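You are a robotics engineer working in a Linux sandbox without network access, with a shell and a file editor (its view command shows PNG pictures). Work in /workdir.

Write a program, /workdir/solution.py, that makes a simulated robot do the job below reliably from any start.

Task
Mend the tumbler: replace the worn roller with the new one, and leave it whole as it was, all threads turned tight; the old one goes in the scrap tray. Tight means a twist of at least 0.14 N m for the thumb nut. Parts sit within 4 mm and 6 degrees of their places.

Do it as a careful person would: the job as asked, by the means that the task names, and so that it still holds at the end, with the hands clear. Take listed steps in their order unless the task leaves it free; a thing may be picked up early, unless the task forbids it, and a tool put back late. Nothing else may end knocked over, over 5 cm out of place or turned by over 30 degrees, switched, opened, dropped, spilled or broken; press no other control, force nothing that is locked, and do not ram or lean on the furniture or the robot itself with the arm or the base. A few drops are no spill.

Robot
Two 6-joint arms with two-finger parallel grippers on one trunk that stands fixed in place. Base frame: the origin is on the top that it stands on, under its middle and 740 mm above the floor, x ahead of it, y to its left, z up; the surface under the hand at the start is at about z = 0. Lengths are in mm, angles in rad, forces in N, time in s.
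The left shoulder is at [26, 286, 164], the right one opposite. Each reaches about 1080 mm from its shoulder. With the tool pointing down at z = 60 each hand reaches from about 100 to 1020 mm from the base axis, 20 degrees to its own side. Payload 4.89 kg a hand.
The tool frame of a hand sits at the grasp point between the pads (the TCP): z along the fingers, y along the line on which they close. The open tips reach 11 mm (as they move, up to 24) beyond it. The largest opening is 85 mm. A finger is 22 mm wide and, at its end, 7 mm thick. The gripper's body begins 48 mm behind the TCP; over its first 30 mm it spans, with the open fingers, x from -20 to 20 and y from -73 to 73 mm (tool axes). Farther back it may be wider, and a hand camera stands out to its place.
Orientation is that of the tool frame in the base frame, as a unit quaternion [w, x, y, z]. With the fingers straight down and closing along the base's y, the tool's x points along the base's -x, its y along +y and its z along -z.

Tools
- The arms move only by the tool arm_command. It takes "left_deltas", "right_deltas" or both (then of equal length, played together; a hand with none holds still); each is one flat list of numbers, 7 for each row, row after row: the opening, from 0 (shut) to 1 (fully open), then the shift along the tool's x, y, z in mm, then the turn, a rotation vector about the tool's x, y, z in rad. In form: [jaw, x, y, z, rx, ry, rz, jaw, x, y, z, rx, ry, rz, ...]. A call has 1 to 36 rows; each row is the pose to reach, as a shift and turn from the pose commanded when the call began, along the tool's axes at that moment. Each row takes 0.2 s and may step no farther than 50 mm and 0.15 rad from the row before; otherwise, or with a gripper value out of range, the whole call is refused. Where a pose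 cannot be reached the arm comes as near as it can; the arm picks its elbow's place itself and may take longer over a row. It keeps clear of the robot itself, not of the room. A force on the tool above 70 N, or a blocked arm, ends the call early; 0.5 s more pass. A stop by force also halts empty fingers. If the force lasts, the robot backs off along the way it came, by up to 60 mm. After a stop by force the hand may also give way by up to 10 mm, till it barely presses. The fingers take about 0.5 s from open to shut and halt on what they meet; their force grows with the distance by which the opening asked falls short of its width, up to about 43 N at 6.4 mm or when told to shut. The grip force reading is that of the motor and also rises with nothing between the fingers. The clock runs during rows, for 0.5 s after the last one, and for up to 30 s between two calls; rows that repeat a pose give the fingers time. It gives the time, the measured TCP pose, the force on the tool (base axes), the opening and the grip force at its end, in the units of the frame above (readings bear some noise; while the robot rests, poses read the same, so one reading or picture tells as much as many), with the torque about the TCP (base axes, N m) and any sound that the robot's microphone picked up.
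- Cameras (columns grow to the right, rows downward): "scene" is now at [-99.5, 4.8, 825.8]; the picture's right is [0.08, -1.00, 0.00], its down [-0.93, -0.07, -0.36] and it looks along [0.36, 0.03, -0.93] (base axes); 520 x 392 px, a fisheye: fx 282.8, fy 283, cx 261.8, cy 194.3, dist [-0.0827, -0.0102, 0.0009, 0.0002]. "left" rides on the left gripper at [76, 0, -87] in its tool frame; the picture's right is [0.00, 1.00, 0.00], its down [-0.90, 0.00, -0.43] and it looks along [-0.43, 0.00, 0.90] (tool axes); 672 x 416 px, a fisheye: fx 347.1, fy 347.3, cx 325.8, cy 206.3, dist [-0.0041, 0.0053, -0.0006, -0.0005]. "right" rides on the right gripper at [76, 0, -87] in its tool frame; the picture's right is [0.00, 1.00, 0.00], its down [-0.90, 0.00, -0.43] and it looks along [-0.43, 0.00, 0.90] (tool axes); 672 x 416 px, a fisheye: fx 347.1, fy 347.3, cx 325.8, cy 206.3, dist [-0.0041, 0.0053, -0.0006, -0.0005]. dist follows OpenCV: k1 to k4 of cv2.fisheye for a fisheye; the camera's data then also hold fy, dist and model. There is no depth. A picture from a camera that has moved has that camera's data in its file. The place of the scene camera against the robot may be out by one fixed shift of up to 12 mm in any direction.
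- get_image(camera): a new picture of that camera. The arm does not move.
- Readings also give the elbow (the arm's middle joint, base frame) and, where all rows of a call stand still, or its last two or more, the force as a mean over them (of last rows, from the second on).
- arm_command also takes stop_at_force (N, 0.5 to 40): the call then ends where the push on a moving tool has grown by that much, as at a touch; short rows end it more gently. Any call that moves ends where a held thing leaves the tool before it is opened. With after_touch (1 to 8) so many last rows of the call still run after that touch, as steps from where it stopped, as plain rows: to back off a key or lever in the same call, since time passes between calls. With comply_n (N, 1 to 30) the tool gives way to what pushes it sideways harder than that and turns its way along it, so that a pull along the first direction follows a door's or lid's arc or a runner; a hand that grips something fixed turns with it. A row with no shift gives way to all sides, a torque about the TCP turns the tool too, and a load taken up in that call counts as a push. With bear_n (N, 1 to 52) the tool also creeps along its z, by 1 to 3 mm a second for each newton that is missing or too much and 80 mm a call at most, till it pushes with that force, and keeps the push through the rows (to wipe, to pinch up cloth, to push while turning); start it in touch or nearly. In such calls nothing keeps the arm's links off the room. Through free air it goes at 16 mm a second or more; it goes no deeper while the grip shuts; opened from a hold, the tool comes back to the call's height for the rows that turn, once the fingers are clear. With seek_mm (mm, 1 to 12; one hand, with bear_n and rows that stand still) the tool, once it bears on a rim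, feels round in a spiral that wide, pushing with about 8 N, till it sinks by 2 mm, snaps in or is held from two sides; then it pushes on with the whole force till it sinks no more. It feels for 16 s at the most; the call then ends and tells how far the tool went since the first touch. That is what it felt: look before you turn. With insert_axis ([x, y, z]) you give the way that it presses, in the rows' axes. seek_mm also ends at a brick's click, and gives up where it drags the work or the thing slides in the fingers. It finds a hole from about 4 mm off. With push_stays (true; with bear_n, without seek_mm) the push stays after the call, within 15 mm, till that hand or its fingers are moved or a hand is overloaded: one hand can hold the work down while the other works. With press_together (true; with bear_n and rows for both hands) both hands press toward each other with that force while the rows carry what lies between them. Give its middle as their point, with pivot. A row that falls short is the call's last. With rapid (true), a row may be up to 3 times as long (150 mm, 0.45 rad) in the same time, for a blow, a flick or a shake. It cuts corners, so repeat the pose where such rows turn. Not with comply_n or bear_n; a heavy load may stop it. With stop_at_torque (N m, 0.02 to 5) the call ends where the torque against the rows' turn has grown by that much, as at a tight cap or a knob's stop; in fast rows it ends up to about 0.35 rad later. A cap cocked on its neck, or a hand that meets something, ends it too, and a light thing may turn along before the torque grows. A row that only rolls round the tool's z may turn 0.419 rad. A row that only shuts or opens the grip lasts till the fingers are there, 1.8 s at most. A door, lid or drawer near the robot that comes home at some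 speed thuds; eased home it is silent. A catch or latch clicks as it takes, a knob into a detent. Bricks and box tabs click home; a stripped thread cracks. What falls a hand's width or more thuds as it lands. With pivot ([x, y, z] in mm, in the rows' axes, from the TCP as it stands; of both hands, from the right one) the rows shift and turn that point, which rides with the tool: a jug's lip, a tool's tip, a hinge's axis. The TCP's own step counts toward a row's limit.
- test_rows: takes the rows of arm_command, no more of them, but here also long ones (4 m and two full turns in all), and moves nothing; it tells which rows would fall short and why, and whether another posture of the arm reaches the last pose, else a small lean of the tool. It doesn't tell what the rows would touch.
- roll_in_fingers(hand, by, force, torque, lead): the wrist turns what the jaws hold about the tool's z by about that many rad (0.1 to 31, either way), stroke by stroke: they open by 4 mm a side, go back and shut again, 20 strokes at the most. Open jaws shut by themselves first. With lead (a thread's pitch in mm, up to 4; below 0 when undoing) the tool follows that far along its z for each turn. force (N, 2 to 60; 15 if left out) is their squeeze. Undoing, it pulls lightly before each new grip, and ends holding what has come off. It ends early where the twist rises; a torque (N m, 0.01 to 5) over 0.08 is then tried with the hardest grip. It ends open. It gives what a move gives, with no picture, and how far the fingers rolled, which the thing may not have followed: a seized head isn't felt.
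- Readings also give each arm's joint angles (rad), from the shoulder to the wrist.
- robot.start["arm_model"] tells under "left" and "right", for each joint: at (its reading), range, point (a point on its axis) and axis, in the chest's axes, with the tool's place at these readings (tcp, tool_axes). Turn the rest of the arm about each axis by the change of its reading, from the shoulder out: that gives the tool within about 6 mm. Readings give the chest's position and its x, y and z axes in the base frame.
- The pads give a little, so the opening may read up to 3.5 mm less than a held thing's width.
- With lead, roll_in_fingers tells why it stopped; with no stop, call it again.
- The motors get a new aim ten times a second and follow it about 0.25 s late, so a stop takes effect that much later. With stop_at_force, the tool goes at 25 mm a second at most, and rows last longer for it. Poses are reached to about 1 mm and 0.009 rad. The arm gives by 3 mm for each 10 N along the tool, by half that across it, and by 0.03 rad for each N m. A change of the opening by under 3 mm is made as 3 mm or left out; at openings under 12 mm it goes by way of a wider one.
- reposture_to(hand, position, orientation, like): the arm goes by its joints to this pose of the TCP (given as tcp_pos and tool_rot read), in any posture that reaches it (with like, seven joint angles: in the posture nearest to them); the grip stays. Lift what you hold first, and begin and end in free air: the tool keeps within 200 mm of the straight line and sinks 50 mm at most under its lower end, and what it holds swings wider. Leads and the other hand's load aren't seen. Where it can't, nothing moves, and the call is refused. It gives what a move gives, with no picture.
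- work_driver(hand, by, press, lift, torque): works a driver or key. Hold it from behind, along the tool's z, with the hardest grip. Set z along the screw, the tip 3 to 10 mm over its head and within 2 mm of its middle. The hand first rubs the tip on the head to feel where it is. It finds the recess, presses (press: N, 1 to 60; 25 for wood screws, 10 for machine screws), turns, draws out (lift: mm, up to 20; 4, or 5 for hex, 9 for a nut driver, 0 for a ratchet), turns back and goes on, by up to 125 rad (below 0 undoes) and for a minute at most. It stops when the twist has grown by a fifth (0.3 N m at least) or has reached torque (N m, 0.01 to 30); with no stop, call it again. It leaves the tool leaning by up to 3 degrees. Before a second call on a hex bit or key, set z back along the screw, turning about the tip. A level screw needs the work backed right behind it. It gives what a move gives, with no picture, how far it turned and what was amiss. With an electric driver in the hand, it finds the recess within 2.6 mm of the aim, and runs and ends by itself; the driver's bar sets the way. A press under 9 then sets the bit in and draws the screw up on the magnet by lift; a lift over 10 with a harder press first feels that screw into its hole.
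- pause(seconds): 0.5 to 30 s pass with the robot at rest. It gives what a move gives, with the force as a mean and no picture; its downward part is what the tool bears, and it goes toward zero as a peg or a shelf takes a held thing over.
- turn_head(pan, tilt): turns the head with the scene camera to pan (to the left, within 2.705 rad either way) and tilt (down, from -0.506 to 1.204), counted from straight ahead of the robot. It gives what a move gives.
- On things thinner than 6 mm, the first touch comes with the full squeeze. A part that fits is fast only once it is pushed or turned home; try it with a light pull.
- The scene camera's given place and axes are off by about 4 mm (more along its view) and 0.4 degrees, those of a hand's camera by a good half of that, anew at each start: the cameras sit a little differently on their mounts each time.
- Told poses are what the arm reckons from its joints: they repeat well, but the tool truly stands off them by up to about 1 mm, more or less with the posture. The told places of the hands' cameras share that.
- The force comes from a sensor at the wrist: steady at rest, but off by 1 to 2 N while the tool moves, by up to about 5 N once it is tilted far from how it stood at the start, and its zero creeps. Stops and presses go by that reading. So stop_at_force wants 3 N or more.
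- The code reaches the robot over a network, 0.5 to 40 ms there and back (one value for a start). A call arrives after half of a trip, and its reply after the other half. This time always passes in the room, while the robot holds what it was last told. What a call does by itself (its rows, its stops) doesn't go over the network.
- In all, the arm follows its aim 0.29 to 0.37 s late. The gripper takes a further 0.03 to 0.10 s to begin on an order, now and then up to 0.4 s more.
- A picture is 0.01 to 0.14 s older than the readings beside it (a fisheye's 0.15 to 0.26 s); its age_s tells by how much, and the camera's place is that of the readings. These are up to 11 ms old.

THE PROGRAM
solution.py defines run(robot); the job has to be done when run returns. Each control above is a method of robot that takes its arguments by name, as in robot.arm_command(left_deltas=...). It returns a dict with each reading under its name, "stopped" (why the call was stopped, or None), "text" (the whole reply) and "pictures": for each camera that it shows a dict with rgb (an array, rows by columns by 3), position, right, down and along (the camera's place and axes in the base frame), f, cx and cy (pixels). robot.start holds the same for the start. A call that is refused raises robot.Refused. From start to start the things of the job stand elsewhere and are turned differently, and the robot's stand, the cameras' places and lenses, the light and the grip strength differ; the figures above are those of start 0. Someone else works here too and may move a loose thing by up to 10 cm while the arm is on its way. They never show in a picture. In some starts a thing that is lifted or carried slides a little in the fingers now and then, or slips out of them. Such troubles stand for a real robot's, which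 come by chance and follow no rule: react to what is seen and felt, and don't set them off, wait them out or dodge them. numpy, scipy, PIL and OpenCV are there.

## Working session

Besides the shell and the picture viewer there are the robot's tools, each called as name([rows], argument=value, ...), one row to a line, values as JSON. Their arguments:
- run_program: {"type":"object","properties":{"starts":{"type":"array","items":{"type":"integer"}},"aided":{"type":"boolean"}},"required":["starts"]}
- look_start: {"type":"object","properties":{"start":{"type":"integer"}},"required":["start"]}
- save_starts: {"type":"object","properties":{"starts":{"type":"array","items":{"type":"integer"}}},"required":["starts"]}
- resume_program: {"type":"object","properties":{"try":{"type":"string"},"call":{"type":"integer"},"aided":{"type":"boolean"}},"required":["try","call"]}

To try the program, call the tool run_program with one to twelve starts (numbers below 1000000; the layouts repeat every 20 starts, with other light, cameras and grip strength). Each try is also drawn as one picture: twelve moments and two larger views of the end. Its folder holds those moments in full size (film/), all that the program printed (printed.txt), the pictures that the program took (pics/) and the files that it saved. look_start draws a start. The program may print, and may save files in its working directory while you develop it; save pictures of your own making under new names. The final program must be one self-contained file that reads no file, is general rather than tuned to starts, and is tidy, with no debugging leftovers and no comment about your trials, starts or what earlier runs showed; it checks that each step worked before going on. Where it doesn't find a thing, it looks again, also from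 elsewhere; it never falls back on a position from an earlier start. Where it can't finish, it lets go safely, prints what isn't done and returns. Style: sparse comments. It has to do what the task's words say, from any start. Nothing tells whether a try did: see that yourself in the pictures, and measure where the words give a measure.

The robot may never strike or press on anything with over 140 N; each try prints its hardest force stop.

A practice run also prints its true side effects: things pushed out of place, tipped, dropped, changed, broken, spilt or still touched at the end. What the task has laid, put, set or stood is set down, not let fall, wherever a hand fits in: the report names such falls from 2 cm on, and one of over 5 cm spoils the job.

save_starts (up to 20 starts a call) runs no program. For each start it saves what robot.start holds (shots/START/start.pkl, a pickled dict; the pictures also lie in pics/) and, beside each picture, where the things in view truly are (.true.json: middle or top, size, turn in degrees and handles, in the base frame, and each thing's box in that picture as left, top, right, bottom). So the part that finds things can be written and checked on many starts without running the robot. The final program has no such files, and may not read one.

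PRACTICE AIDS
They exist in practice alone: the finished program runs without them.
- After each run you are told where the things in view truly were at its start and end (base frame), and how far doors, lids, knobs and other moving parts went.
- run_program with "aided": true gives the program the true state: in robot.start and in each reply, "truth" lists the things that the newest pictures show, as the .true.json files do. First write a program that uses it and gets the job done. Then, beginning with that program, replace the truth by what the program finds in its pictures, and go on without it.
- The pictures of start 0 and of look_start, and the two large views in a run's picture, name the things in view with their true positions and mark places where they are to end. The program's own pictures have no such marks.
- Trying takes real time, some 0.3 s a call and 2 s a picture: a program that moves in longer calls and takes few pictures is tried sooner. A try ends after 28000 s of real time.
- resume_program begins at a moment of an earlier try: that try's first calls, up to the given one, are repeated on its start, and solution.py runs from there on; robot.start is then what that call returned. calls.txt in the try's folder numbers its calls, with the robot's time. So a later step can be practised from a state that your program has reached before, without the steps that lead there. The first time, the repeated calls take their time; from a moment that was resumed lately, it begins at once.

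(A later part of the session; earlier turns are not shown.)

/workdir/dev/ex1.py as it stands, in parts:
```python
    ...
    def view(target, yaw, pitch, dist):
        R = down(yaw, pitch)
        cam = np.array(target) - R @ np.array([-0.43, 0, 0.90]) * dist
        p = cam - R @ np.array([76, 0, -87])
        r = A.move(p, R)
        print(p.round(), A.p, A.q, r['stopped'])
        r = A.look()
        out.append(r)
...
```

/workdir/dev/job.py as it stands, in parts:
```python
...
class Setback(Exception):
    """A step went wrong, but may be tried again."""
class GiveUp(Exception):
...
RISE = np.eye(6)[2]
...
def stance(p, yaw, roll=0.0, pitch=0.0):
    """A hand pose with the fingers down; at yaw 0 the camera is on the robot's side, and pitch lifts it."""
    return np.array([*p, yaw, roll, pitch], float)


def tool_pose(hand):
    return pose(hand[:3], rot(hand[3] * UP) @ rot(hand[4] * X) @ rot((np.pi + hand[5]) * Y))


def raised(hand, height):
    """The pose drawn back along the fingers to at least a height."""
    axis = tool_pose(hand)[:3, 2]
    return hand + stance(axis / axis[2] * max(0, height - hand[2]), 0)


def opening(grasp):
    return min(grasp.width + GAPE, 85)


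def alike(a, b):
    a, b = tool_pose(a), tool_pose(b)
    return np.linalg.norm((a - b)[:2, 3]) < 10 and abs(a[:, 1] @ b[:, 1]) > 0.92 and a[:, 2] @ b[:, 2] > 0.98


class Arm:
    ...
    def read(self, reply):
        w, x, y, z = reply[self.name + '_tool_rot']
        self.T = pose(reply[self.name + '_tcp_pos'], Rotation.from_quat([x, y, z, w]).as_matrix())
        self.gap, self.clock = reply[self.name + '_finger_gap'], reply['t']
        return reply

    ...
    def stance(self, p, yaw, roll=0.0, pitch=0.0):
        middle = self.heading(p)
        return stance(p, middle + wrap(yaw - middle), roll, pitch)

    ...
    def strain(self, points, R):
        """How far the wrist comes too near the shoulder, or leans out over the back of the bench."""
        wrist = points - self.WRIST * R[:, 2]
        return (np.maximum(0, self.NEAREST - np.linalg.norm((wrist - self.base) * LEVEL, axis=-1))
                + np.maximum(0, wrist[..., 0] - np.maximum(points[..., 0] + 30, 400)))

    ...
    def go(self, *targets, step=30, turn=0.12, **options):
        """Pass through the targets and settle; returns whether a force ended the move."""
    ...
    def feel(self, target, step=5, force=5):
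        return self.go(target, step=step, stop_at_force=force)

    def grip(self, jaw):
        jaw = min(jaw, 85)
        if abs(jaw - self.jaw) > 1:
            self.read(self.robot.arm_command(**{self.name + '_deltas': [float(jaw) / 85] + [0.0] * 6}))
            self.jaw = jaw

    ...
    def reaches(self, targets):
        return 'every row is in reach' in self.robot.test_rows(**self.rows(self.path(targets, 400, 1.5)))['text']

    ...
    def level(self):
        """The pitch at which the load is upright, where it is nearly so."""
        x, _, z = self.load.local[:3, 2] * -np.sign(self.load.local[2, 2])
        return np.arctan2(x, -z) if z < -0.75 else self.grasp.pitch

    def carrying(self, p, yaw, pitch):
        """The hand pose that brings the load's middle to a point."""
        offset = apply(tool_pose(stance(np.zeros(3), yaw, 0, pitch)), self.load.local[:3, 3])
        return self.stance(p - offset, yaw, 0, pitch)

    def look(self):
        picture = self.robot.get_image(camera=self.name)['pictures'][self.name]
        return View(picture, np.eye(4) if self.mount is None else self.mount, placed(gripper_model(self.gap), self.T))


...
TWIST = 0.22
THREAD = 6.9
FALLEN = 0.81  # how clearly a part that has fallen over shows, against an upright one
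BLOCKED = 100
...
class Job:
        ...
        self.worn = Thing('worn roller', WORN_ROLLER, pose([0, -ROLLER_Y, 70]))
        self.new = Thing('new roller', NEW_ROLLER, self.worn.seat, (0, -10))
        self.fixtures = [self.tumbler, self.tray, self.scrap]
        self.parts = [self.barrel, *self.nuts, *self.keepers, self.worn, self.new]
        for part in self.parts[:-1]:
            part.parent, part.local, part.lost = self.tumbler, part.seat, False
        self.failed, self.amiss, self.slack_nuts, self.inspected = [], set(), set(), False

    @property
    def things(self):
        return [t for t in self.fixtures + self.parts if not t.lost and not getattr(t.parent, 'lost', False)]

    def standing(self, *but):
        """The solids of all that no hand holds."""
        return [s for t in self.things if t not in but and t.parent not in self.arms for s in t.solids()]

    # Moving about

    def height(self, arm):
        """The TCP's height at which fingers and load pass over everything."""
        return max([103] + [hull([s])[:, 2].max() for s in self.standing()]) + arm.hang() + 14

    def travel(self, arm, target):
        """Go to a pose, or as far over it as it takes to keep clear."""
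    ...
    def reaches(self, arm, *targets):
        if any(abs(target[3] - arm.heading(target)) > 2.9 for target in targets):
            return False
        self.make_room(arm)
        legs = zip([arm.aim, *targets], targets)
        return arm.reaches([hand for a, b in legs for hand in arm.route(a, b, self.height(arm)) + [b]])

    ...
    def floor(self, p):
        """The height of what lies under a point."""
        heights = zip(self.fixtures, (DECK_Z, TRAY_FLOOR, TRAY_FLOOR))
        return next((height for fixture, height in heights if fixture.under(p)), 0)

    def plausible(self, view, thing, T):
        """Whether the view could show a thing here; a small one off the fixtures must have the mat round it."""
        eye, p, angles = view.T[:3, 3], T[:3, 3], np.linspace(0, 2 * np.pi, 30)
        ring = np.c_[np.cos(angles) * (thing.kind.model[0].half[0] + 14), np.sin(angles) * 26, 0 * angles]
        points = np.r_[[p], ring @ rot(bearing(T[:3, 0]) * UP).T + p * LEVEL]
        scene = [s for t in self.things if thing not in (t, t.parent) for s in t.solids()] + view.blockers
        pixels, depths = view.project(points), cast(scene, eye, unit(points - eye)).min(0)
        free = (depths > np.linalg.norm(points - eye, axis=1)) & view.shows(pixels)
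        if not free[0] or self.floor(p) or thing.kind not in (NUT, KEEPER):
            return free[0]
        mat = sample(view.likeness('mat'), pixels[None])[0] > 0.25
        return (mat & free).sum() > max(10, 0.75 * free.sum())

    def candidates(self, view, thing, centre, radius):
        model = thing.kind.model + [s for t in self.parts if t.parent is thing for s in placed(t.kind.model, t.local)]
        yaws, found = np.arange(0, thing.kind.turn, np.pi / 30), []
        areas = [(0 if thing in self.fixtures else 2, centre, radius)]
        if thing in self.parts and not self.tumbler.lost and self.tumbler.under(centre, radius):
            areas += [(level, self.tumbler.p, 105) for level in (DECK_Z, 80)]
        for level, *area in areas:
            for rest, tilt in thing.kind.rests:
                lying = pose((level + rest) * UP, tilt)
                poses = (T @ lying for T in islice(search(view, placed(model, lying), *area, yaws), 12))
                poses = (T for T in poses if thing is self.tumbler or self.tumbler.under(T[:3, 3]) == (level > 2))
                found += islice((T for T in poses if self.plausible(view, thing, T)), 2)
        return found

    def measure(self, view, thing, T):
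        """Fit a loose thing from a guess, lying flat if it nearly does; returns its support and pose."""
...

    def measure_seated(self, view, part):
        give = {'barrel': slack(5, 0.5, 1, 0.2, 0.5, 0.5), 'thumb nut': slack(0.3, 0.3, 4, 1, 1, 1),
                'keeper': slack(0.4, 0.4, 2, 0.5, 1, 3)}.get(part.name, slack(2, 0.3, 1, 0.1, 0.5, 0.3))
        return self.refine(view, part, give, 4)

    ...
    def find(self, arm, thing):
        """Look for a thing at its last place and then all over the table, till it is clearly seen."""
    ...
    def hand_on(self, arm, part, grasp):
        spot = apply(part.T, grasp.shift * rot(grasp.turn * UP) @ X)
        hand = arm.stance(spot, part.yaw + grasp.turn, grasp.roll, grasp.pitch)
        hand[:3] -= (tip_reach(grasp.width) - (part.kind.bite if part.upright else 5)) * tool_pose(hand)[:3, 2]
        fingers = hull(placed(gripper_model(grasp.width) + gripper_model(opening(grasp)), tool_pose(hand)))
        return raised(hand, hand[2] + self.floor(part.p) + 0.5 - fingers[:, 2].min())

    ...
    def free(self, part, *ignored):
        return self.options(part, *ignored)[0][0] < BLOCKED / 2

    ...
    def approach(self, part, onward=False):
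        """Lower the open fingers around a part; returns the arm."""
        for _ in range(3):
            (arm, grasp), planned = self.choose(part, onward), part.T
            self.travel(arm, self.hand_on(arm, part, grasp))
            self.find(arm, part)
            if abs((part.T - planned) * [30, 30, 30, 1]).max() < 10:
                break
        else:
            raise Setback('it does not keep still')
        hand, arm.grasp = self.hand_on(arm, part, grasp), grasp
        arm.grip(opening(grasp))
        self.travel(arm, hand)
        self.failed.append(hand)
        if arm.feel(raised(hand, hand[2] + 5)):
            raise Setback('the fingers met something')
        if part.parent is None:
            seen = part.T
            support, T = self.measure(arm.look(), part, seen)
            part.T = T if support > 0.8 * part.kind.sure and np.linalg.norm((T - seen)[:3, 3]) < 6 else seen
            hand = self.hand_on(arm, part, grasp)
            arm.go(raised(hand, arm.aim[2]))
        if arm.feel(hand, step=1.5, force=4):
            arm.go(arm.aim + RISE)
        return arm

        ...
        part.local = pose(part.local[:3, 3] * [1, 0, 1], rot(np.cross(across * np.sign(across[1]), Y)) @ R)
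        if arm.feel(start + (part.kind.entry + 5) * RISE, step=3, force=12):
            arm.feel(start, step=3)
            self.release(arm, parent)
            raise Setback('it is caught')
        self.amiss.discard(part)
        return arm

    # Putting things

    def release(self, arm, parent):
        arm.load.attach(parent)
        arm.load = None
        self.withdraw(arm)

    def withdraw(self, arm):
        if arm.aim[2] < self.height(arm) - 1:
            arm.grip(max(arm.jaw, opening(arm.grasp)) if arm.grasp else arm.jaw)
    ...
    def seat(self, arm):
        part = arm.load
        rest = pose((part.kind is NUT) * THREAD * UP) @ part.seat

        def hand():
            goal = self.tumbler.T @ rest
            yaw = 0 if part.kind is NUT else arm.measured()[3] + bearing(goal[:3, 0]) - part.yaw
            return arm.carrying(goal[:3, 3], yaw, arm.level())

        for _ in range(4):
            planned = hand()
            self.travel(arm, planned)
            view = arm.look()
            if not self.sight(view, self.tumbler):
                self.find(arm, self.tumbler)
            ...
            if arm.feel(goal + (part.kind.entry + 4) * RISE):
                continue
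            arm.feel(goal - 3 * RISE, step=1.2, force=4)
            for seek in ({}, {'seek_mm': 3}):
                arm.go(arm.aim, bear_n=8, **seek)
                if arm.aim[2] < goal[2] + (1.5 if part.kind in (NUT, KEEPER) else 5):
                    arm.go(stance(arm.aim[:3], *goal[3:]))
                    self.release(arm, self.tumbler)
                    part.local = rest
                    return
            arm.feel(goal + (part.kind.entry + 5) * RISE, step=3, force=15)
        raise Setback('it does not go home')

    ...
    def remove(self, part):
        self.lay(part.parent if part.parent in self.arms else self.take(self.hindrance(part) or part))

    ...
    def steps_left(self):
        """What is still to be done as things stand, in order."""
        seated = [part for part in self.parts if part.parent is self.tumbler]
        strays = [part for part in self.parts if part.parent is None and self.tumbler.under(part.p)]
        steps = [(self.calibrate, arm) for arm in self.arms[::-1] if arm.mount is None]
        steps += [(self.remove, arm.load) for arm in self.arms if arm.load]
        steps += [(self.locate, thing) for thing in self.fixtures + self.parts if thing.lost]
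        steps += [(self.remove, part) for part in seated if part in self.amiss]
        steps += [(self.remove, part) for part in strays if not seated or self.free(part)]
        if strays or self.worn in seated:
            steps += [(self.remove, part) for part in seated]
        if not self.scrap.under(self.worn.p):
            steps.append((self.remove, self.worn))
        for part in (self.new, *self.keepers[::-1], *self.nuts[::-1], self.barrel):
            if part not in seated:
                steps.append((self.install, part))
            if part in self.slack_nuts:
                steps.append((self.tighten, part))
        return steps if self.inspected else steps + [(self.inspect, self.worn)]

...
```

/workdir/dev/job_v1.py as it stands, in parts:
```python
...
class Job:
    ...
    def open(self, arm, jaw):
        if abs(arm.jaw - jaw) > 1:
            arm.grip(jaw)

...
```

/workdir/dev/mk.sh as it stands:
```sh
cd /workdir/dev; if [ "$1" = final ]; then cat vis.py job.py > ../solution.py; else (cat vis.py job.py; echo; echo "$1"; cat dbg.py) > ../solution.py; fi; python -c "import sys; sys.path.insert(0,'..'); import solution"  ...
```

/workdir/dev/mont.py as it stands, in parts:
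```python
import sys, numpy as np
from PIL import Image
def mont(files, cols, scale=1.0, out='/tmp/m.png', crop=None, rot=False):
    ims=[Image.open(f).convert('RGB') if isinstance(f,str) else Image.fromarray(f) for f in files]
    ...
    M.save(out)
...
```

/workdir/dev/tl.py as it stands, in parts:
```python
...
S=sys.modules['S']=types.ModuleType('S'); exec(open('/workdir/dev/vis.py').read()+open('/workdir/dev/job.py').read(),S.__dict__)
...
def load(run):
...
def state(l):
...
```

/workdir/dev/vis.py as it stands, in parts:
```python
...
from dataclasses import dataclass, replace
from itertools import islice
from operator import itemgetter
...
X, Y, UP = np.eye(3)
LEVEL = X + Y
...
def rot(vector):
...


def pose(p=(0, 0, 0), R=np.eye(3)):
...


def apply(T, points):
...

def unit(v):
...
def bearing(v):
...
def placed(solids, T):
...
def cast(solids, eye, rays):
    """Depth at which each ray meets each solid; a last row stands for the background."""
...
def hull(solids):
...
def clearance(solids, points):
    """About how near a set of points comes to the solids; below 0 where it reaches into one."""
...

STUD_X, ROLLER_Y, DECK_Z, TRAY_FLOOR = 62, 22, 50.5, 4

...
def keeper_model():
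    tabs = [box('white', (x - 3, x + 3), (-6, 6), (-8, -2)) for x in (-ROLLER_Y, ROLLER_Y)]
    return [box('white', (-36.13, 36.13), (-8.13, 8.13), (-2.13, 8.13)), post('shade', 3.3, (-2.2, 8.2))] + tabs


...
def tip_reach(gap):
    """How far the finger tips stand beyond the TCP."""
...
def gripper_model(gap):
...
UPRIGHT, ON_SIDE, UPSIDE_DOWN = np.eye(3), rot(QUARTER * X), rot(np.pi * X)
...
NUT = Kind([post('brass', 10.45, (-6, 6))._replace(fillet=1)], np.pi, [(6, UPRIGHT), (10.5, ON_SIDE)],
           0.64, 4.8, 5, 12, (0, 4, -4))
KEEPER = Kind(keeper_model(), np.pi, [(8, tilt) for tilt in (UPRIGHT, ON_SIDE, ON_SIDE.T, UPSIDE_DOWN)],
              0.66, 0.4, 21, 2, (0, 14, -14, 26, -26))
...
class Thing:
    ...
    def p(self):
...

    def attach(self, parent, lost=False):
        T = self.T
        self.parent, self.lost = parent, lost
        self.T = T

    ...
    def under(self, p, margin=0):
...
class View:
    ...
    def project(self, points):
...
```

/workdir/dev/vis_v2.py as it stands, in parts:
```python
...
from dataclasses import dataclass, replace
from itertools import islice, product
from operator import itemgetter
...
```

```bash
cd /workdir/dev; sed -i "s/box('white', (x - 3, x + 3), (-6, 6), (-8, -2))/box('white', (x - 3, x + 3), (-8, 8), (-8, -2))/" vis.py
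cat > t21.py <<'E'
from tl import *
import glob
S.FALLEN=1
for f in sorted(glob.glob('/workdir/runs/01[57]*/log.pkl')+glob.glob('/workdir/runs/02[23]*/log.pkl')):
    run=f.split('/')[-2]; L=load(run); nup=0
    for i,l in enumerate(L):
        if 'keeper' not in (l['tag'] or ''): continue
        for x in l['truth'] or []:
            if x['name']!='bearing keeper' or x['centre'][2]>13 or x.get('tilt') not in (0,90,180): continue
            if np.linalg.norm(l['p'][:2]-x['centre'][:2])>70: continue
            if x['tilt']==0:
                nup+=1
                if nup%5!=1: continue
            job,arm,v=state(l); t=min(job.keepers,key=lambda t:np.linalg.norm(t.p-x['centre'])-1000*t.lost)
            if t.parent is not None: continue
            r=[]
            for tilt in (UPRIGHT,UPSIDE_DOWN,ON_SIDE,ON_SIDE.T):
                r.append(job.measure(v,t,pose(x['centre'],rot(np.radians(x['yaw']+90)*UP)@tilt))[0])
            print(x['tilt'],'z %3.0f'%l['p'][2],np.round(r,2),run,i,flush=True)
E
timeout 550 python t21.py > /tmp/t21.txt; sort -k1,1n -k3,3n /tmp/t21.txt | awk '{printf "%s | ", $0; if (NR%2==0) print ""}'
```

```text
0 z  27 [0.63 0.44 0.4  0.4 ] 022_start1 72 | 0 z  30 [0.37 0.2  0.22 0.29] 022_start12 70 | 
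0 z  36 [0.26 0.26 0.18 0.13] 022_start10 58 | 0 z  37 [0.68 0.32 0.28 0.27] 023_start17 44 | 
0 z  41 [0.22 0.3  0.38 0.34] 023_start17 56 | 0 z  41 [0.32 0.33 0.21 0.2 ] 022_start10 63 | 
0 z  41 [0.66 0.37 0.29 0.31] 023_start14 46 | 0 z  41 [0.72 0.39 0.31 0.32] 023_start12 50 | 
0 z  41 [0.75 0.45 0.37 0.36] 023_start0 66 | 0 z  41 [0.76 0.46 0.36 0.37] 023_start1 44 | 
0 z  41 [0.82 0.44 0.37 0.37] 015_start15 47 | 0 z  41 [0.85 0.53 0.45 0.42] 023_start19 48 | 
0 z  42 [0.56 0.33 0.27 0.27] 023_start7 56 | 0 z 141 [0.5  0.4  0.32 0.36] 023_start7 38 | 
0 z 141 [0.8  0.65 0.38 0.39] 015_start17 21 | 0 z 141 [0.9  0.62 0.44 0.44] 023_start1 51 | 
0 z 141 [0.91 0.59 0.43 0.43] 022_start12 77 | 0 z 141 [0.92 0.66 0.45 0.44] 023_start12 39 | 
0 z 142 [0.49 0.4  0.32 0.36] 022_start7 55 | 0 z 142 [0.52 0.44 0.39 0.38] 022_start10 48 | 
0 z 142 [0.53 0.4  0.31 0.37] 022_start17 54 | 0 z 142 [0.53 0.42 0.32 0.39] 023_start0 37 | 
0 z 142 [0.55 0.37 0.35 0.38] 023_start1 36 | 0 z 142 [0.55 0.4  0.34 0.38] 023_start17 37 | 
0 z 142 [0.55 0.4  0.35 0.4 ] 023_start12 36 | 0 z 142 [0.55 0.42 0.31 0.34] 022_start1 52 | 
0 z 142 [0.58 0.35 0.35 0.43] 022_start1 60 | 0 z 142 [0.58 0.4  0.29 0.34] 023_start17 59 | 
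0 z 142 [0.59 0.47 0.31 0.4 ] 022_start12 49 | 0 z 142 [0.61 0.39 0.34 0.41] 023_start0 44 | 
0 z 142 [0.64 0.4  0.41 0.34] 015_start15 42 | 0 z 142 [0.67 0.51 0.46 0.41] 023_start19 33 | 
0 z 142 [0.82 0.7  0.49 0.41] 015_start0 32 | 0 z 142 [0.83 0.62 0.38 0.41] 015_start14 24 | 
0 z 142 [0.83 0.62 0.4  0.38] 023_start7 22 | 0 z 142 [0.84 0.57 0.39 0.48] 015_start9 20 | 
0 z 142 [0.84 0.6  0.39 0.38] 022_start7 22 | 0 z 142 [0.84 0.68 0.4  0.4 ] 022_start17 22 | 
0 z 142 [0.84 0.69 0.5  0.42] 015_start0 21 | 0 z 142 [0.85 0.64 0.41 0.43] 023_start14 24 | 
0 z 142 [0.85 0.66 0.41 0.45] 022_start12 65 | 0 z 142 [0.85 0.68 0.49 0.41] 023_start0 22 | 
0 z 142 [0.86 0.58 0.54 0.68] 023_start0 51 | 0 z 142 [0.86 0.62 0.4  0.41] 015_start9 36 | 
0 z 142 [0.86 0.66 0.4  0.41] 015_start13 21 | 0 z 142 [0.87 0.13 0.67 0.55] 022_start10 53 | 
0 z 142 [0.87 0.6  0.39 0.4 ] 023_start17 22 | 0 z 142 [0.87 0.62 0.42 0.5 ] 022_start14 24 | 
0 z 142 [0.88 0.58 0.47 0.45] 023_start19 39 | 0 z 142 [0.88 0.59 0.55 0.47] 022_start12 59 | 
0 z 142 [0.88 0.63 0.41 0.48] 017_start9 35 | 0 z 142 [0.88 0.64 0.41 0.42] 023_start1 22 | 
0 z 142 [0.88 0.64 0.43 0.42] 022_start12 22 | 0 z 142 [0.88 0.66 0.5  0.41] 022_start0 22 | 
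0 z 142 [0.89 0.62 0.43 0.42] 015_start13 32 | 0 z 142 [0.89 0.67 0.44 0.43] 022_start12 52 | 
0 z 142 [0.89 0.69 0.51 0.44] 022_start19 22 | 0 z 142 [0.9  0.64 0.43 0.43] 023_start12 22 | 
0 z 142 [0.9  0.66 0.44 0.45] 015_start15 28 | 0 z 142 [0.9  0.68 0.43 0.44] 015_start15 39 | 
0 z 142 [0.9  0.68 0.46 0.45] 023_start19 22 | 0 z 142 [0.9  0.82 0.87 0.57] 022_start1 67 | 
0 z 142 [0.91 0.68 0.51 0.45] 023_start19 36 | 0 z 142 [0.91 0.69 0.53 0.43] 023_start19 43 | 
0 z 142 [0.92 0.64 0.44 0.44] 022_start1 22 | 0 z 149 [0.52 0.37 0.36 0.39] 023_start0 63 | 
0 z 150 [0.76 0.   0.38 0.39] 023_start7 44 | 0 z 152 [0.89 0.65 0.4  0.47] 023_start0 60 | 
0 z 190 [0.7  0.5  0.42 0.35] 023_start17 54 | 0 z 190 [0.78 0.65 0.4  0.4 ] 023_start7 54 | 
0 z 190 [0.87 0.66 0.44 0.52] 022_start10 68 | 0 z 190 [0.91 0.89 0.58 0.89] 023_start0 57 | 
0 z 191 [0.91 0.7  0.45 0.54] 022_start10 21 | 90 z  24 [0.22 0.18 0.3  0.29] 023_start14 37 | 
90 z  26 [0.05 0.07 0.07 0.06] 022_start1 69 | 90 z  26 [0.24 0.21 0.29 0.26] 022_start14 68 | 
90 z  27 [0.02 0.06 0.03 0.03] 022_start14 55 | 90 z  27 [0.05 0.06 0.07 0.05] 022_start1 72 | 
90 z  27 [0.05 0.07 0.06 0.06] 022_start1 66 | 90 z  27 [0.06 0.06 0.07 0.08] 023_start14 75 | 
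90 z  27 [0.09 0.15 0.11 0.13] 023_start14 75 | 90 z  27 [0.24 0.2  0.28 0.25] 022_start14 65 | 
90 z  28 [0.07 0.09 0.11 0.12] 023_start0 50 | 90 z  29 [0.07 0.09 0.07 0.08] 023_start7 51 | 
90 z  29 [0.09 0.1  0.07 0.09] 023_start17 51 | 90 z  30 [0.06 0.06 0.05 0.06] 022_start14 59 | 
90 z  30 [0.07 0.05 0.08 0.31] 023_start14 41 | 90 z  30 [0.08 0.11 0.07 0.09] 022_start12 70 | 
90 z  30 [0.09 0.1  0.12 0.09] 023_start14 41 | 90 z  30 [0.12 0.11 0.11 0.11] 023_start0 54 | 
90 z  30 [0.29 0.2  0.22 0.15] 023_start14 71 | 90 z  32 [0.11 0.07 0.09 0.11] 022_start12 66 | 
90 z  32 [0.29 0.2  0.21 0.22] 023_start7 46 | 90 z  33 [0.33 0.26 0.29 0.13] 023_start17 47 | 
90 z  36 [0.31 0.23 0.16 0.23] 022_start10 58 | 90 z  37 [0.04 0.07 0.06 0.05] 022_start10 71 | 
90 z  37 [0.07 0.06 0.06 0.07] 023_start14 81 | 90 z  37 [0.21 0.21 0.29 0.35] 023_start14 81 | 
90 z  37 [0.32 0.24 0.18 0.25] 022_start10 52 | 90 z  41 [0.04 0.03 0.05 0.02] 022_start14 48 | 
90 z  41 [0.05 0.07 0.06 0.07] 022_start10 67 | 90 z  41 [0.16 0.25 0.43 0.44] 023_start14 46 | 
90 z  41 [0.19 0.12 0.15 0.39] 023_start14 33 | 90 z  41 [0.32 0.25 0.18 0.25] 022_start10 63 | 
90 z 140 [0.46 0.39 0.47 0.41] 023_start17 46 | 90 z 141 [0.09 0.09 0.1  0.09] 023_start14 74 | 
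90 z 141 [0.11 0.11 0.11 0.08] 022_start1 65 | 90 z 141 [0.12 0.13 0.19 0.11] 023_start14 74 | 
90 z 141 [0.4  0.29 0.45 0.47] 022_start14 66 | 90 z 141 [0.43 0.34 0.35 0.4 ] 023_start7 45 | 
90 z 142 [0.04 0.03 0.03 0.04] 022_start14 24 | 90 z 142 [0.04 0.03 0.05 0.05] 023_start17 49 | 
90 z 142 [0.04 0.05 0.04 0.03] 022_start14 47 | 90 z 142 [0.04 0.05 0.05 0.04] 022_start12 68 | 
90 z 142 [0.04 0.07 0.08 0.05] 022_start14 56 | 90 z 142 [0.05 0.09 0.05 0.05] 022_start14 52 | 
90 z 142 [0.05 0.1  0.05 0.07] 023_start14 79 | 90 z 142 [0.05 0.1  0.13 0.08] 022_start1 70 | 
90 z 142 [0.05 0.12 0.11 0.07] 022_start1 71 | 90 z 142 [0.05 0.13 0.12 0.07] 022_start1 68 | 
90 z 142 [0.06 0.07 0.07 0.07] 023_start7 49 | 90 z 142 [0.06 0.08 0.05 0.05] 022_start14 54 | 
90 z 142 [0.07 0.07 0.05 0.05] 022_start14 53 | 90 z 142 [0.08 0.06 0.1  0.09] 022_start10 70 | 
90 z 142 [0.08 0.07 0.07 0.09] 023_start14 76 | 90 z 142 [0.08 0.07 0.08 0.07] 023_start0 52 | 
90 z 142 [0.08 0.08 0.1  0.09] 022_start10 69 | 90 z 142 [0.09 0.07 0.08 0.09] 023_start14 80 | 
90 z 142 [0.09 0.08 0.08 0.1 ] 022_start10 66 | 90 z 142 [0.09 0.09 0.09 0.11] 022_start10 65 | 
90 z 142 [0.09 0.09 0.14 0.15] 023_start14 68 | 90 z 142 [0.1  0.09 0.08 0.14] 023_start14 39 | 
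90 z 142 [0.11 0.1  0.07 0.09] 022_start14 58 | 90 z 142 [0.11 0.11 0.1  0.08] 023_start7 50 | 
90 z 142 [0.11 0.13 0.11 0.11] 022_start12 65 | 90 z 142 [0.13 0.13 0.14 0.15] 023_start0 49 | 
90 z 142 [0.15 0.12 0.12 0.08] 022_start1 67 | 90 z 142 [0.16 0.14 0.17 0.16] 023_start14 39 | 
90 z 142 [0.18 0.14 0.13 0.18] 023_start14 40 | 90 z 142 [0.21 0.13 0.19 0.14] 023_start14 32 | 
90 z 142 [0.29 0.14 0.19 0.16] 023_start14 24 | 90 z 142 [0.36 0.25 0.45 0.4 ] 023_start14 36 | 
90 z 142 [0.37 0.26 0.41 0.43] 022_start14 64 | 90 z 142 [0.39 0.29 0.44 0.45] 022_start14 67 | 
90 z 142 [0.41 0.36 0.44 0.48] 023_start14 80 | 90 z 142 [0.43 0.3  0.39 0.49] 023_start14 79 | 
90 z 142 [0.47 0.16 0.17 0.24] 023_start14 45 | 90 z 142 [0.5  0.42 0.37 0.46] 022_start10 57 | 
90 z 142 [0.52 0.44 0.43 0.46] 022_start10 51 | 90 z 142 [0.54 0.44 0.39 0.44] 022_start10 53 | 
90 z 143 [0.1  0.06 0.04 0.03] 022_start14 62 | 90 z 143 [0.1  0.11 0.08 0.1 ] 023_start0 53 | 
90 z 143 [0.16 0.19 0.15 0.48] 023_start14 69 | 90 z 143 [0.4  0.31 0.31 0.41] 023_start14 77 | 
90 z 143 [0.52 0.43 0.42 0.49] 022_start10 62 | 90 z 143 [0.55 0.46 0.43 0.48] 022_start10 59 | 
90 z 144 [0. 0. 0. 0.] 023_start14 82 | 90 z 144 [0.11 0.11 0.16 0.2 ] 023_start14 67 | 
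90 z 148 [0.07 0.09 0.06 0.08] 015_start17 23 | 90 z 148 [0.29 0.14 0.17 0.21] 023_start14 38 | 
90 z 149 [0.06 0.03 0.03 0.04] 022_start14 21 | 90 z 149 [0.24 0.14 0.18 0.18] 023_start14 23 | 
90 z 149 [0.51 0.43 0.52 0.39] 023_start14 34 | 90 z 150 [0.06 0.05 0.05 0.04] 022_start14 23 | 
90 z 150 [0.57 0.49 0.49 0.69] 022_start10 50 | 90 z 189 [0.14 0.14 0.15 0.22] 023_start0 48 | 
90 z 189 [0.14 0.18 0.17 0.14] 023_start14 44 | 90 z 189 [0.45 0.35 0.68 0.52] 023_start17 45 | 
90 z 189 [0.47 0.26 0.39 0.51] 022_start10 54 | 90 z 189 [0.49 0.39 0.56 0.67] 022_start14 63 | 
90 z 190 [0.09 0.05 0.05 0.04] 022_start14 57 | 90 z 190 [0.1  0.08 0.09 0.13] 022_start1 64 | 
90 z 190 [0.12 0.07 0.08 0.1 ] 015_start17 24 | 90 z 190 [0.18 0.15 0.15 0.14] 022_start12 64 | 
90 z 190 [0.25 0.2  0.31 0.39] 022_start10 55 | 90 z 190 [0.26 0.22 0.13 0.38] 022_start10 61 | 
90 z 190 [0.46 0.36 0.67 0.56] 023_start14 35 | 90 z 190 [0.47 0.31 0.44 0.57] 022_start10 60 | 
90 z 190 [0.53 0.46 0.57 0.67] 023_start14 78 | 90 z 191 [0.09 0.08 0.05 0.04] 022_start14 61 | 
180 z  23 [0. 0. 0. 0.] 023_start14 63 | 180 z  24 [0.18 0.31 0.14 0.15] 022_start14 51 | 
180 z  27 [0.19 0.29 0.23 0.15] 022_start14 55 | 180 z  27 [0.29 0.45 0.27 0.23] 015_start14 38 | 
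180 z  29 [0.19 0.28 0.14 0.2 ] 022_start1 61 | 180 z  29 [0.3  0.44 0.21 0.24] 015_start14 44 | 
180 z  30 [0.11 0.33 0.12 0.18] 023_start0 45 | 180 z  30 [0.16 0.37 0.17 0.28] 022_start14 59 | 
180 z  30 [0.19 0.27 0.09 0.19] 023_start14 71 | 180 z  30 [0.25 0.28 0.22 0.18] 022_start12 61 | 
180 z  32 [0.4  0.51 0.27 0.34] 022_start1 57 | 180 z  33 [0.48 0.51 0.28 0.35] 023_start0 41 | 
180 z  37 [0.42 0.49 0.24 0.25] 023_start12 45 | 180 z 138 [0.37 0.5  0.49 0.4 ] 015_start14 39 | 
180 z 141 [0.36 0.48 0.36 0.32] 015_start14 42 | 180 z 141 [0.38 0.48 0.3  0.28] 015_start14 47 | 
180 z 141 [0.4  0.5  0.46 0.38] 015_start14 54 | 180 z 141 [0.43 0.55 0.27 0.42] 023_start14 48 | 
180 z 141 [0.44 0.58 0.34 0.31] 015_start14 51 | 180 z 141 [0.45 0.63 0.31 0.45] 023_start14 60 | 
180 z 141 [0.53 0.64 0.33 0.4 ] 023_start14 55 | 180 z 141 [0.71 0.59 0.35 0.38] 023_start0 40 | 
180 z 141 [0.72 0.78 0.53 0.49] 022_start1 56 | 180 z 142 [0.32 0.52 0.45 0.51] 022_start12 59 | 
180 z 142 [0.33 0.41 0.46 0.39] 023_start14 68 | 180 z 142 [0.36 0.52 0.4  0.47] 022_start14 56 | 
180 z 142 [0.37 0.49 0.26 0.31] 015_start14 36 | 180 z 142 [0.37 0.51 0.39 0.47] 022_start14 54 | 
180 z 142 [0.38 0.49 0.37 0.43] 022_start14 53 | 180 z 142 [0.39 0.51 0.5  0.4 ] 015_start14 37 | 
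180 z 142 [0.4  0.47 0.3  0.35] 015_start14 53 | 180 z 142 [0.4  0.48 0.36 0.46] 022_start14 58 | 
180 z 142 [0.4  0.52 0.51 0.42] 015_start14 43 | 180 z 142 [0.41 0.55 0.34 0.28] 015_start14 49 | 
180 z 142 [0.42 0.5  0.24 0.43] 023_start14 58 | 180 z 142 [0.42 0.5  0.27 0.42] 023_start14 50 | 
180 z 142 [0.42 0.53 0.36 0.45] 022_start1 60 | 180 z 142 [0.43 0.49 0.34 0.4 ] 022_start14 50 | 
180 z 142 [0.43 0.53 0.38 0.44] 015_start14 50 | 180 z 142 [0.44 0.49 0.23 0.43] 023_start14 52 | 
180 z 142 [0.44 0.52 0.24 0.45] 023_start14 56 | 180 z 142 [0.44 0.54 0.28 0.43] 023_start14 62 | 
180 z 142 [0.44 0.55 0.27 0.43] 023_start14 54 | 180 z 142 [0.53 0.62 0.32 0.38] 023_start14 53 | 
180 z 142 [0.53 0.63 0.33 0.39] 023_start14 61 | 180 z 142 [0.54 0.62 0.33 0.37] 023_start14 59 | 
180 z 142 [0.54 0.63 0.32 0.39] 023_start14 57 | 180 z 142 [0.54 0.64 0.32 0.38] 023_start14 51 | 
180 z 142 [0.54 0.64 0.32 0.47] 023_start14 49 | 180 z 142 [0.65 0.66 0.37 0.36] 023_start12 44 | 
180 z 142 [0.66 0.6  0.37 0.33] 023_start12 43 | 180 z 142 [0.75 0.8  0.53 0.47] 023_start0 43 | 
180 z 142 [0.79 0.78 0.45 0.49] 022_start1 59 | 180 z 142 [0.81 0.84 0.47 0.54] 015_start14 41 | 
180 z 142 [0.82 0.79 0.45 0.45] 015_start14 48 | 180 z 142 [0.82 0.82 0.45 0.55] 015_start14 52 | 
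180 z 143 [0.39 0.48 0.29 0.28] 015_start14 55 | 180 z 143 [0.4  0.47 0.43 0.35] 015_start14 45 | 
180 z 143 [0.66 0.63 0.37 0.37] 023_start14 69 | 180 z 148 [0.42 0.49 0.38 0.32] 023_start12 41 | 
180 z 149 [0.73 0.73 0.47 0.55] 022_start14 49 | 180 z 150 [0.69 0.76 0.45 0.61] 023_start14 47 | 
180 z 190 [0.43 0.51 0.54 0.5 ] 023_start12 42 | 180 z 190 [0.69 0.71 0.48 0.44] 022_start14 57 | 
180 z 190 [0.8  0.77 0.58 0.65] 015_start14 40 | 180 z 190 [0.87 0.81 0.57 0.66] 015_start14 46 | 
```

```bash
cd /workdir/runs; grep -n -A28 "INJECTED drop thumb" 023_start10/out.txt | cut -c1-170 | head -60; grep -n "==\|INJ\|: " 023_start12/out.txt | cut -c1-120 | tail -32 | head -14;  grep -n "==\|INJ\|: " 023_start19/out.txt | cut -c1-120 | grep -A6 INJ | tail -12
```

```text
30:INJECTED drop thumb nut [ 248.5 -134.8  142.7    3.    -0.     0. ]
31-remove thumb nut: injected drop
32-302 == locate thumb nut
33-  302 #15 sight thumb nut False q [0.11, 0.11, '..', 9, 0.12] [ 261.3 -174.8  123.5] err [ -2.7 -64.8  20.5] 0 tilt 1/0
34-  310 #16 sight thumb nut True q [0.21, 0.21, '..', 16, 0.77] [ 269.6 -101.1   90.4] err [  5.6   8.9 -12.6] 0 tilt 90/0
35-310 == remove thumb nut
36-  315 #17 sight tumbler True q [0.6] [299.4 -59.   -0.4] err [ 0.6 -0.2 -0.4] 0 tilt 0/0
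37-  315 #17 sight thumb nut True q [0.77] [-61.9   0.   97.4] err [ 0.8 -0.4  0. ] 0 tilt 0/0
38-  #17 around thumb nut right [] yaw -0.06 [ 0.   2.1  0.   0.  20.9  0. ] err [ 0.8 -0.4  0. ] 0 tilt 0/0
39-   396 r [333.1  -7.8 120.1] f [0.1 0.5 0.1] gap 32.5 |  ['fingers rolled: -16.074', 'strokes: 7']
40-   473 r [333.3  -7.2 122.4] f [ 0.2  0.4 -0.4] gap 32.5 |  ['fingers rolled: -15.708', 'strokes: 6']
41-   504 r [333.5  -7.3 128. ] f [ 0.8  0.4 -0.7] gap 21.1 | it has come off its thread and is still held ['fingers rolled: -6.283', 'strokes: 3']
42-  took [ 0.1  0.  19.4] gap 21.1
43-  517 #18 sight parts tray True q [0.57] [ 301.  -295.3   -0.6] err [ 0.  -0.3 -0.6] 1 tilt 0/0
44-   528 r [ 371.6 -275.7   30.2] f [0.7 0.7 0.8] gap 21.1 | row 11 (right): the force on the tool change 
45-  release at [ 371.6 -275.9   10.8]
46-  531 #19 sight thumb nut True q [0.82, 0.79] [ 373.1 -275.6   10. ] err [ 0.1  0.4 -0. ] 0 tilt 0/0
47-531 == remove keeper
48-  534 #20 sight tumbler True q [0.56] [298.3 -58.6  -0.2] err [-0.5  0.3 -0.2] 0 tilt 0/0
49-  534 #20 sight keeper True q [0.58] [62.  -0.2 83. ] err [-0.1 -0.2 -0.2] 0 tilt 0/0
50-  #20 around keeper right [] yaw -0.59 [ 0.   0.   0.   0.  16.3  0. ] err [-0.1 -0.2 -0.2] 0 tilt 0/0
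51-remove keeper: the fingers did not close on it
52-543 == remove keeper
53-  550 #21 sight tumbler True q [0.56] [298.6 -58.6  -0.1] err [-0.2  0.2 -0.1] 1 tilt 0/0
54-  550 #21 sight keeper True q [0.56] [62.1 -0.1 82.5] err [ 0.2 -0.3 -0.6] 0 tilt 0/0
55-  #21 around keeper right [] yaw -0.59 [ 0.   0.   0.   0.  16.3  0. ] err [ 0.2 -0.3 -0.6] 0 tilt 0/0
56-remove keeper: the fingers did not close on it
57-557 == remove keeper
58-  564 #22 sight tumbler True q [0.58] [298.6 -58.9   0. ] err [-0.2 -0.1  0. ] 0 tilt 0/0
194:   1138 r [190.8  24.7  72.9] f [0.3 0.  1.1] gap 32.4 | row 17 (right): the force on the tool change 
195:install thumb nut: the fingers met something
196:1138 == install thumb nut
198:   1152 r [189.9  25.3  73.7] f [0.2 0.8 1. ] gap 23.8 | row 16 (right): the force on the tool change 
199:install thumb nut: the fingers met something
200:1152 == install thumb nut
202:   1166 r [191.4  24.3  72.8] f [ 0.7 -0.1  1.2] gap 32.4 | row 17 (right): the force on the tool change 
203:install thumb nut: the fingers met something
204:1166 == install thumb nut
206:   1180 r [190.2  24.9  73.7] f [-0.3  0.6  0.5] gap 23.8 | row 16 (right): the force on the tool change 
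207:install thumb nut: the fingers met something
208:1180 == install thumb nut
210:   1194 r [190.4  24.3  73.3] f [ 0.8 -0.4  1.3] gap 31.7 | row 16 (right): the force on the tool change 
211:install thumb nut: the fingers met something
169:1146 == locate thumb nut
171:1146 == install thumb nut
177:   1180 r [ 191.  -125.2  122.9] f [-0.5 -1.   0.2] gap 21.6 | row 11 (right): the force on the tool change 
182:1186 == tighten thumb nut
--
195:INJECTED drop barrel [227.9 -77.1 156.6   0.9   0.    0. ]
196:install barrel: injected drop
197:1384 == locate barrel
199:1384 == install barrel
201:   1398 r [ 280.8 -157.9   66.8] f [ 0.  -1.8  0.7] gap 67.6 | row 18 (right): the force on the tool change 
202:install barrel: the fingers met something
203:1398 == install barrel
```

```bash
cd /workdir/dev; python - <<'E'
import re
v=open('vis.py').read(); j=open('job.py').read()
def rep(s,a,b):
    assert s.count(a)==1,(s.count(a),a); return s.replace(a,b)
v=rep(v,"from itertools import islice","from itertools import islice, product")
v=rep(v,"STUD_X, ROLLER_Y, DECK_Z, TRAY_FLOOR = 62, 22, 50.5, 4","STUD_X, ROLLER_Y, DECK_Z, TRAY_FLOOR, THREAD = 62, 22, 50.5, 4, 6.9")
v=rep(v,"""    def attach(self, parent, lost=False):""",'''    @property
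    def perch(self):
        """Where it is set down on the tumbler: a nut stays at the top of its thread."""
        return pose((self.kind is NUT) * THREAD * UP) @ self.seat

    def attach(self, parent, lost=False):''')
j=rep(j,"THREAD = 6.9\n","")
j=rep(j,"""            areas += [(level, self.tumbler.p, 105) for level in (DECK_Z, 80)]
""","""            areas += [(level, self.tumbler.p, 105) for level in (DECK_Z, 80)]
            found.append(self.tumbler.T @ thing.perch)
""")
j=rep(j,"""        pixels, depths = view.project(points), cast(scene, eye, unit(points - eye)).min(0)
""","""        if thing in self.parts and clearance(scene, apply(T, [thing.kind.model[0].T[:3, 3]])) < 3:
            return False
        pixels, depths = view.project(points), cast(scene, eye, unit(points - eye)).min(0)
""")
j=rep(j,"""        rest = pose((part.kind is NUT) * THREAD * UP) @ part.seat

        def hand():
            goal = self.tumbler.T @ rest
""","""
        def hand():
            goal = self.tumbler.T @ part.perch
""")
j=rep(j,"""                    part.local = rest
                    return
""","""                    part.local = part.perch
                    return
""")
j=rep(j,"""            seen = part.T
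            support, T = self.measure(arm.look(), part, seen)
            part.T = T if support > 0.8 * part.kind.sure and np.linalg.norm((T - seen)[:3, 3]) < 6 else seen
            hand = self.hand_on(arm, part, grasp)
""","""            self.measure_closely(arm.look(), part)
            hand = self.hand_on(arm, part, grasp)
""")
j=rep(j,"""    def measure_seated(self, view, part):
""",'''    def measure_closely(self, view, part):
        """Measure a part between the open fingers, where it shows best which way up a keeper lies."""
        seen, flipped = part.T, part.T @ pose(R=UPSIDE_DOWN)
        support, T = self.measure(view, part, seen)
        if part.kind is KEEPER and seen[2, 2] > 0.7 and self.measure(view, part, flipped)[0] > max(1.15 * support, 0.3):
            raise Setback('it lies upside down')
        part.T = T if support > 0.8 * part.kind.sure and np.linalg.norm((T - seen)[:3, 3]) < 6 else seen

    def measure_seated(self, view, part):
''')
j=rep(j,"""    # Putting things
""",'''    def sweeps(self, part):
        """Costs, arms and the ends of strokes that push a part along the tumbler's wall and past its end."""
        foot, body, solids = self.tumbler.solids()[0], hull(part.solids()), self.standing(part, self.tumbler)
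        place = apply(np.linalg.inv(foot.T), part.p)
        gaps = (abs(place) - foot.half)[:2]
        k = gaps.argmax()
        for arm, way, side in product(self.arms, (1, -1), (1, -1)):
            out, ahead = np.sign(place[k]) * foot.T[:3, k], way * foot.T[:3, 1 - k]
            tips = part.p * LEVEL + 5 * UP + max(0, 14 - gaps[k]) * out + (((body - part.p) @ ahead).min() - 30) * ahead
            start = raised(arm.stance(tips, bearing(side * out), 0, 0.3 * side), tips[2] + tip_reach(0))
            stroke = np.linspace(0, foot.half[1 - k] - way * place[1 - k] + 60, 4)[:, None] * ahead
            moving = np.r_[body, hull(placed(gripper_model(0), tool_pose(start)))]
            cost = np.linalg.norm(stroke[-1]) + 25 * arm.strain(start[:3] + stroke, tool_pose(start)[:3, :3]).max()
            cost += 300 * (clearance(solids, moving + stroke[:, None]) < 0).sum()
            yield cost, arm, start, start + stance(stroke[-1], 0)

    def sweep(self, part):
        for _, arm, start, end in sorted(self.sweeps(part), key=first):
            if not any(alike(start, old) for old in self.failed) and self.reaches(arm, start, end):
                break
        else:
            raise GiveUp(f'the {part.name} lies too near the tumbler')
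        self.failed.append(start)
        self.travel(arm, start)
        arm.grip(0)
        if not arm.feel(start):
            arm.feel(end, force=7)
        arm.go(raised(arm.aim, self.height(arm)), step=15)
        arm.grip(85)
        self.find(arm, part)
        if self.cornered(part):
            raise Setback('it still lies too near the tumbler')

    def cornered(self, part):
        return not (part.parent or self.floor(part.p)) and self.tumbler.under(part.p, 65) and not self.free(part)

    # Putting things
''')
j=rep(j,"""        steps += [(self.remove, part) for part in seated if part in self.amiss]
""","""        steps += [(self.sweep, part) for part in self.parts if self.cornered(part)]
        steps += [(self.remove, part) for part in seated if part in self.amiss]
""")
open('vis.py','w').write(v); open('job.py','w').write(j)
E
cat > wall.py <<'E'


# ======== wall scenario
_lay = Job.lay
def _walled(self, arm):
    part = arm.load
    if part.name not in WALL: return _lay(self, arm)
    WALL.remove(part.name)
    foot = self.tumbler.solids()[0]
    for _ in range(300):
        k, s = RNG.choice([0, 1, 1]), RNG.choice([-1, 1])
        out, ahead = s * foot.T[:3, k], foot.T[:3, 1 - k]
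        r = {'barrel': 28, 'keeper': 8, 'thumb nut': 10.5}.get(part.name, 16)
        at = foot.T[:3, 3] * LEVEL + foot.half[k] * out + RNG.uniform(-.6, .6) * foot.half[1 - k] * ahead
        yaw = bearing(ahead) + RNG.choice([0, np.pi])
        hand = arm.carrying(at + (r + 45) * out + part.kind.rests[0][0] * UP, yaw, arm.level())
        side = RNG.choice([-1, 1])
        a = raised(arm.stance(at + (2 * r + 70) * out + 5 * UP, bearing(side * out), 0, .3 * side), 29.5); b = a - stance(62 * out, 0)
        pts = np.r_[hull(placed(gripper_model(opening(arm.grasp)), tool_pose(hand))), hull(placed(gripper_model(0), tool_pose(a))), hull(placed(part.kind.model, tool_pose(hand) @ part.local))]
        if clearance(self.standing(self.tumbler), pts) > 4 and not self.floor(hand[:3]) and not self.floor(a[:3]) and max(arm.strain(h[:3], tool_pose(h)[:3, :3]) for h in (hand, a, b)) < 5 and self.reaches(arm, hand, a, b): break
    else:
        print('no wall spot'); return _lay(self, arm)
    print('INJECTED wall', part.name, k, s, at)
    self.travel(arm, hand); arm.feel(hand + 8 * RISE); arm.feel(hand - 5 * RISE, step=1.2, force=3.5); self.release(arm, None)
    self.travel(arm, a); arm.grip(0 if part.kind is NUT else 25); arm.feel(a); arm.feel(b, step=2, force=5); arm.go(raised(arm.aim, self.height(arm)), step=15); arm.grip(85)
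    part.lost = True
    raise Setback('put at the wall')
Job.lay = _walled
_sl = Job.steps_left
def _short(self):
    r = _sl(self)
    if r and r[0][0].__name__ == 'install':
        loose = [p for p in self.parts[:-1] if p.parent is None and not self.floor(p.p)]
        return [(self.remove, p) for p in loose]
    return r
Job.steps_left = _short
E
sh mk.sh "WALL=['barrel','thumb nut','thumb nut','keeper','keeper','worn roller']; TIME_LIMIT=1800"; cat wall.py >> ../solution.py; cd ..; python -c "import solution"
```

```text
1301 ../solution.py
```

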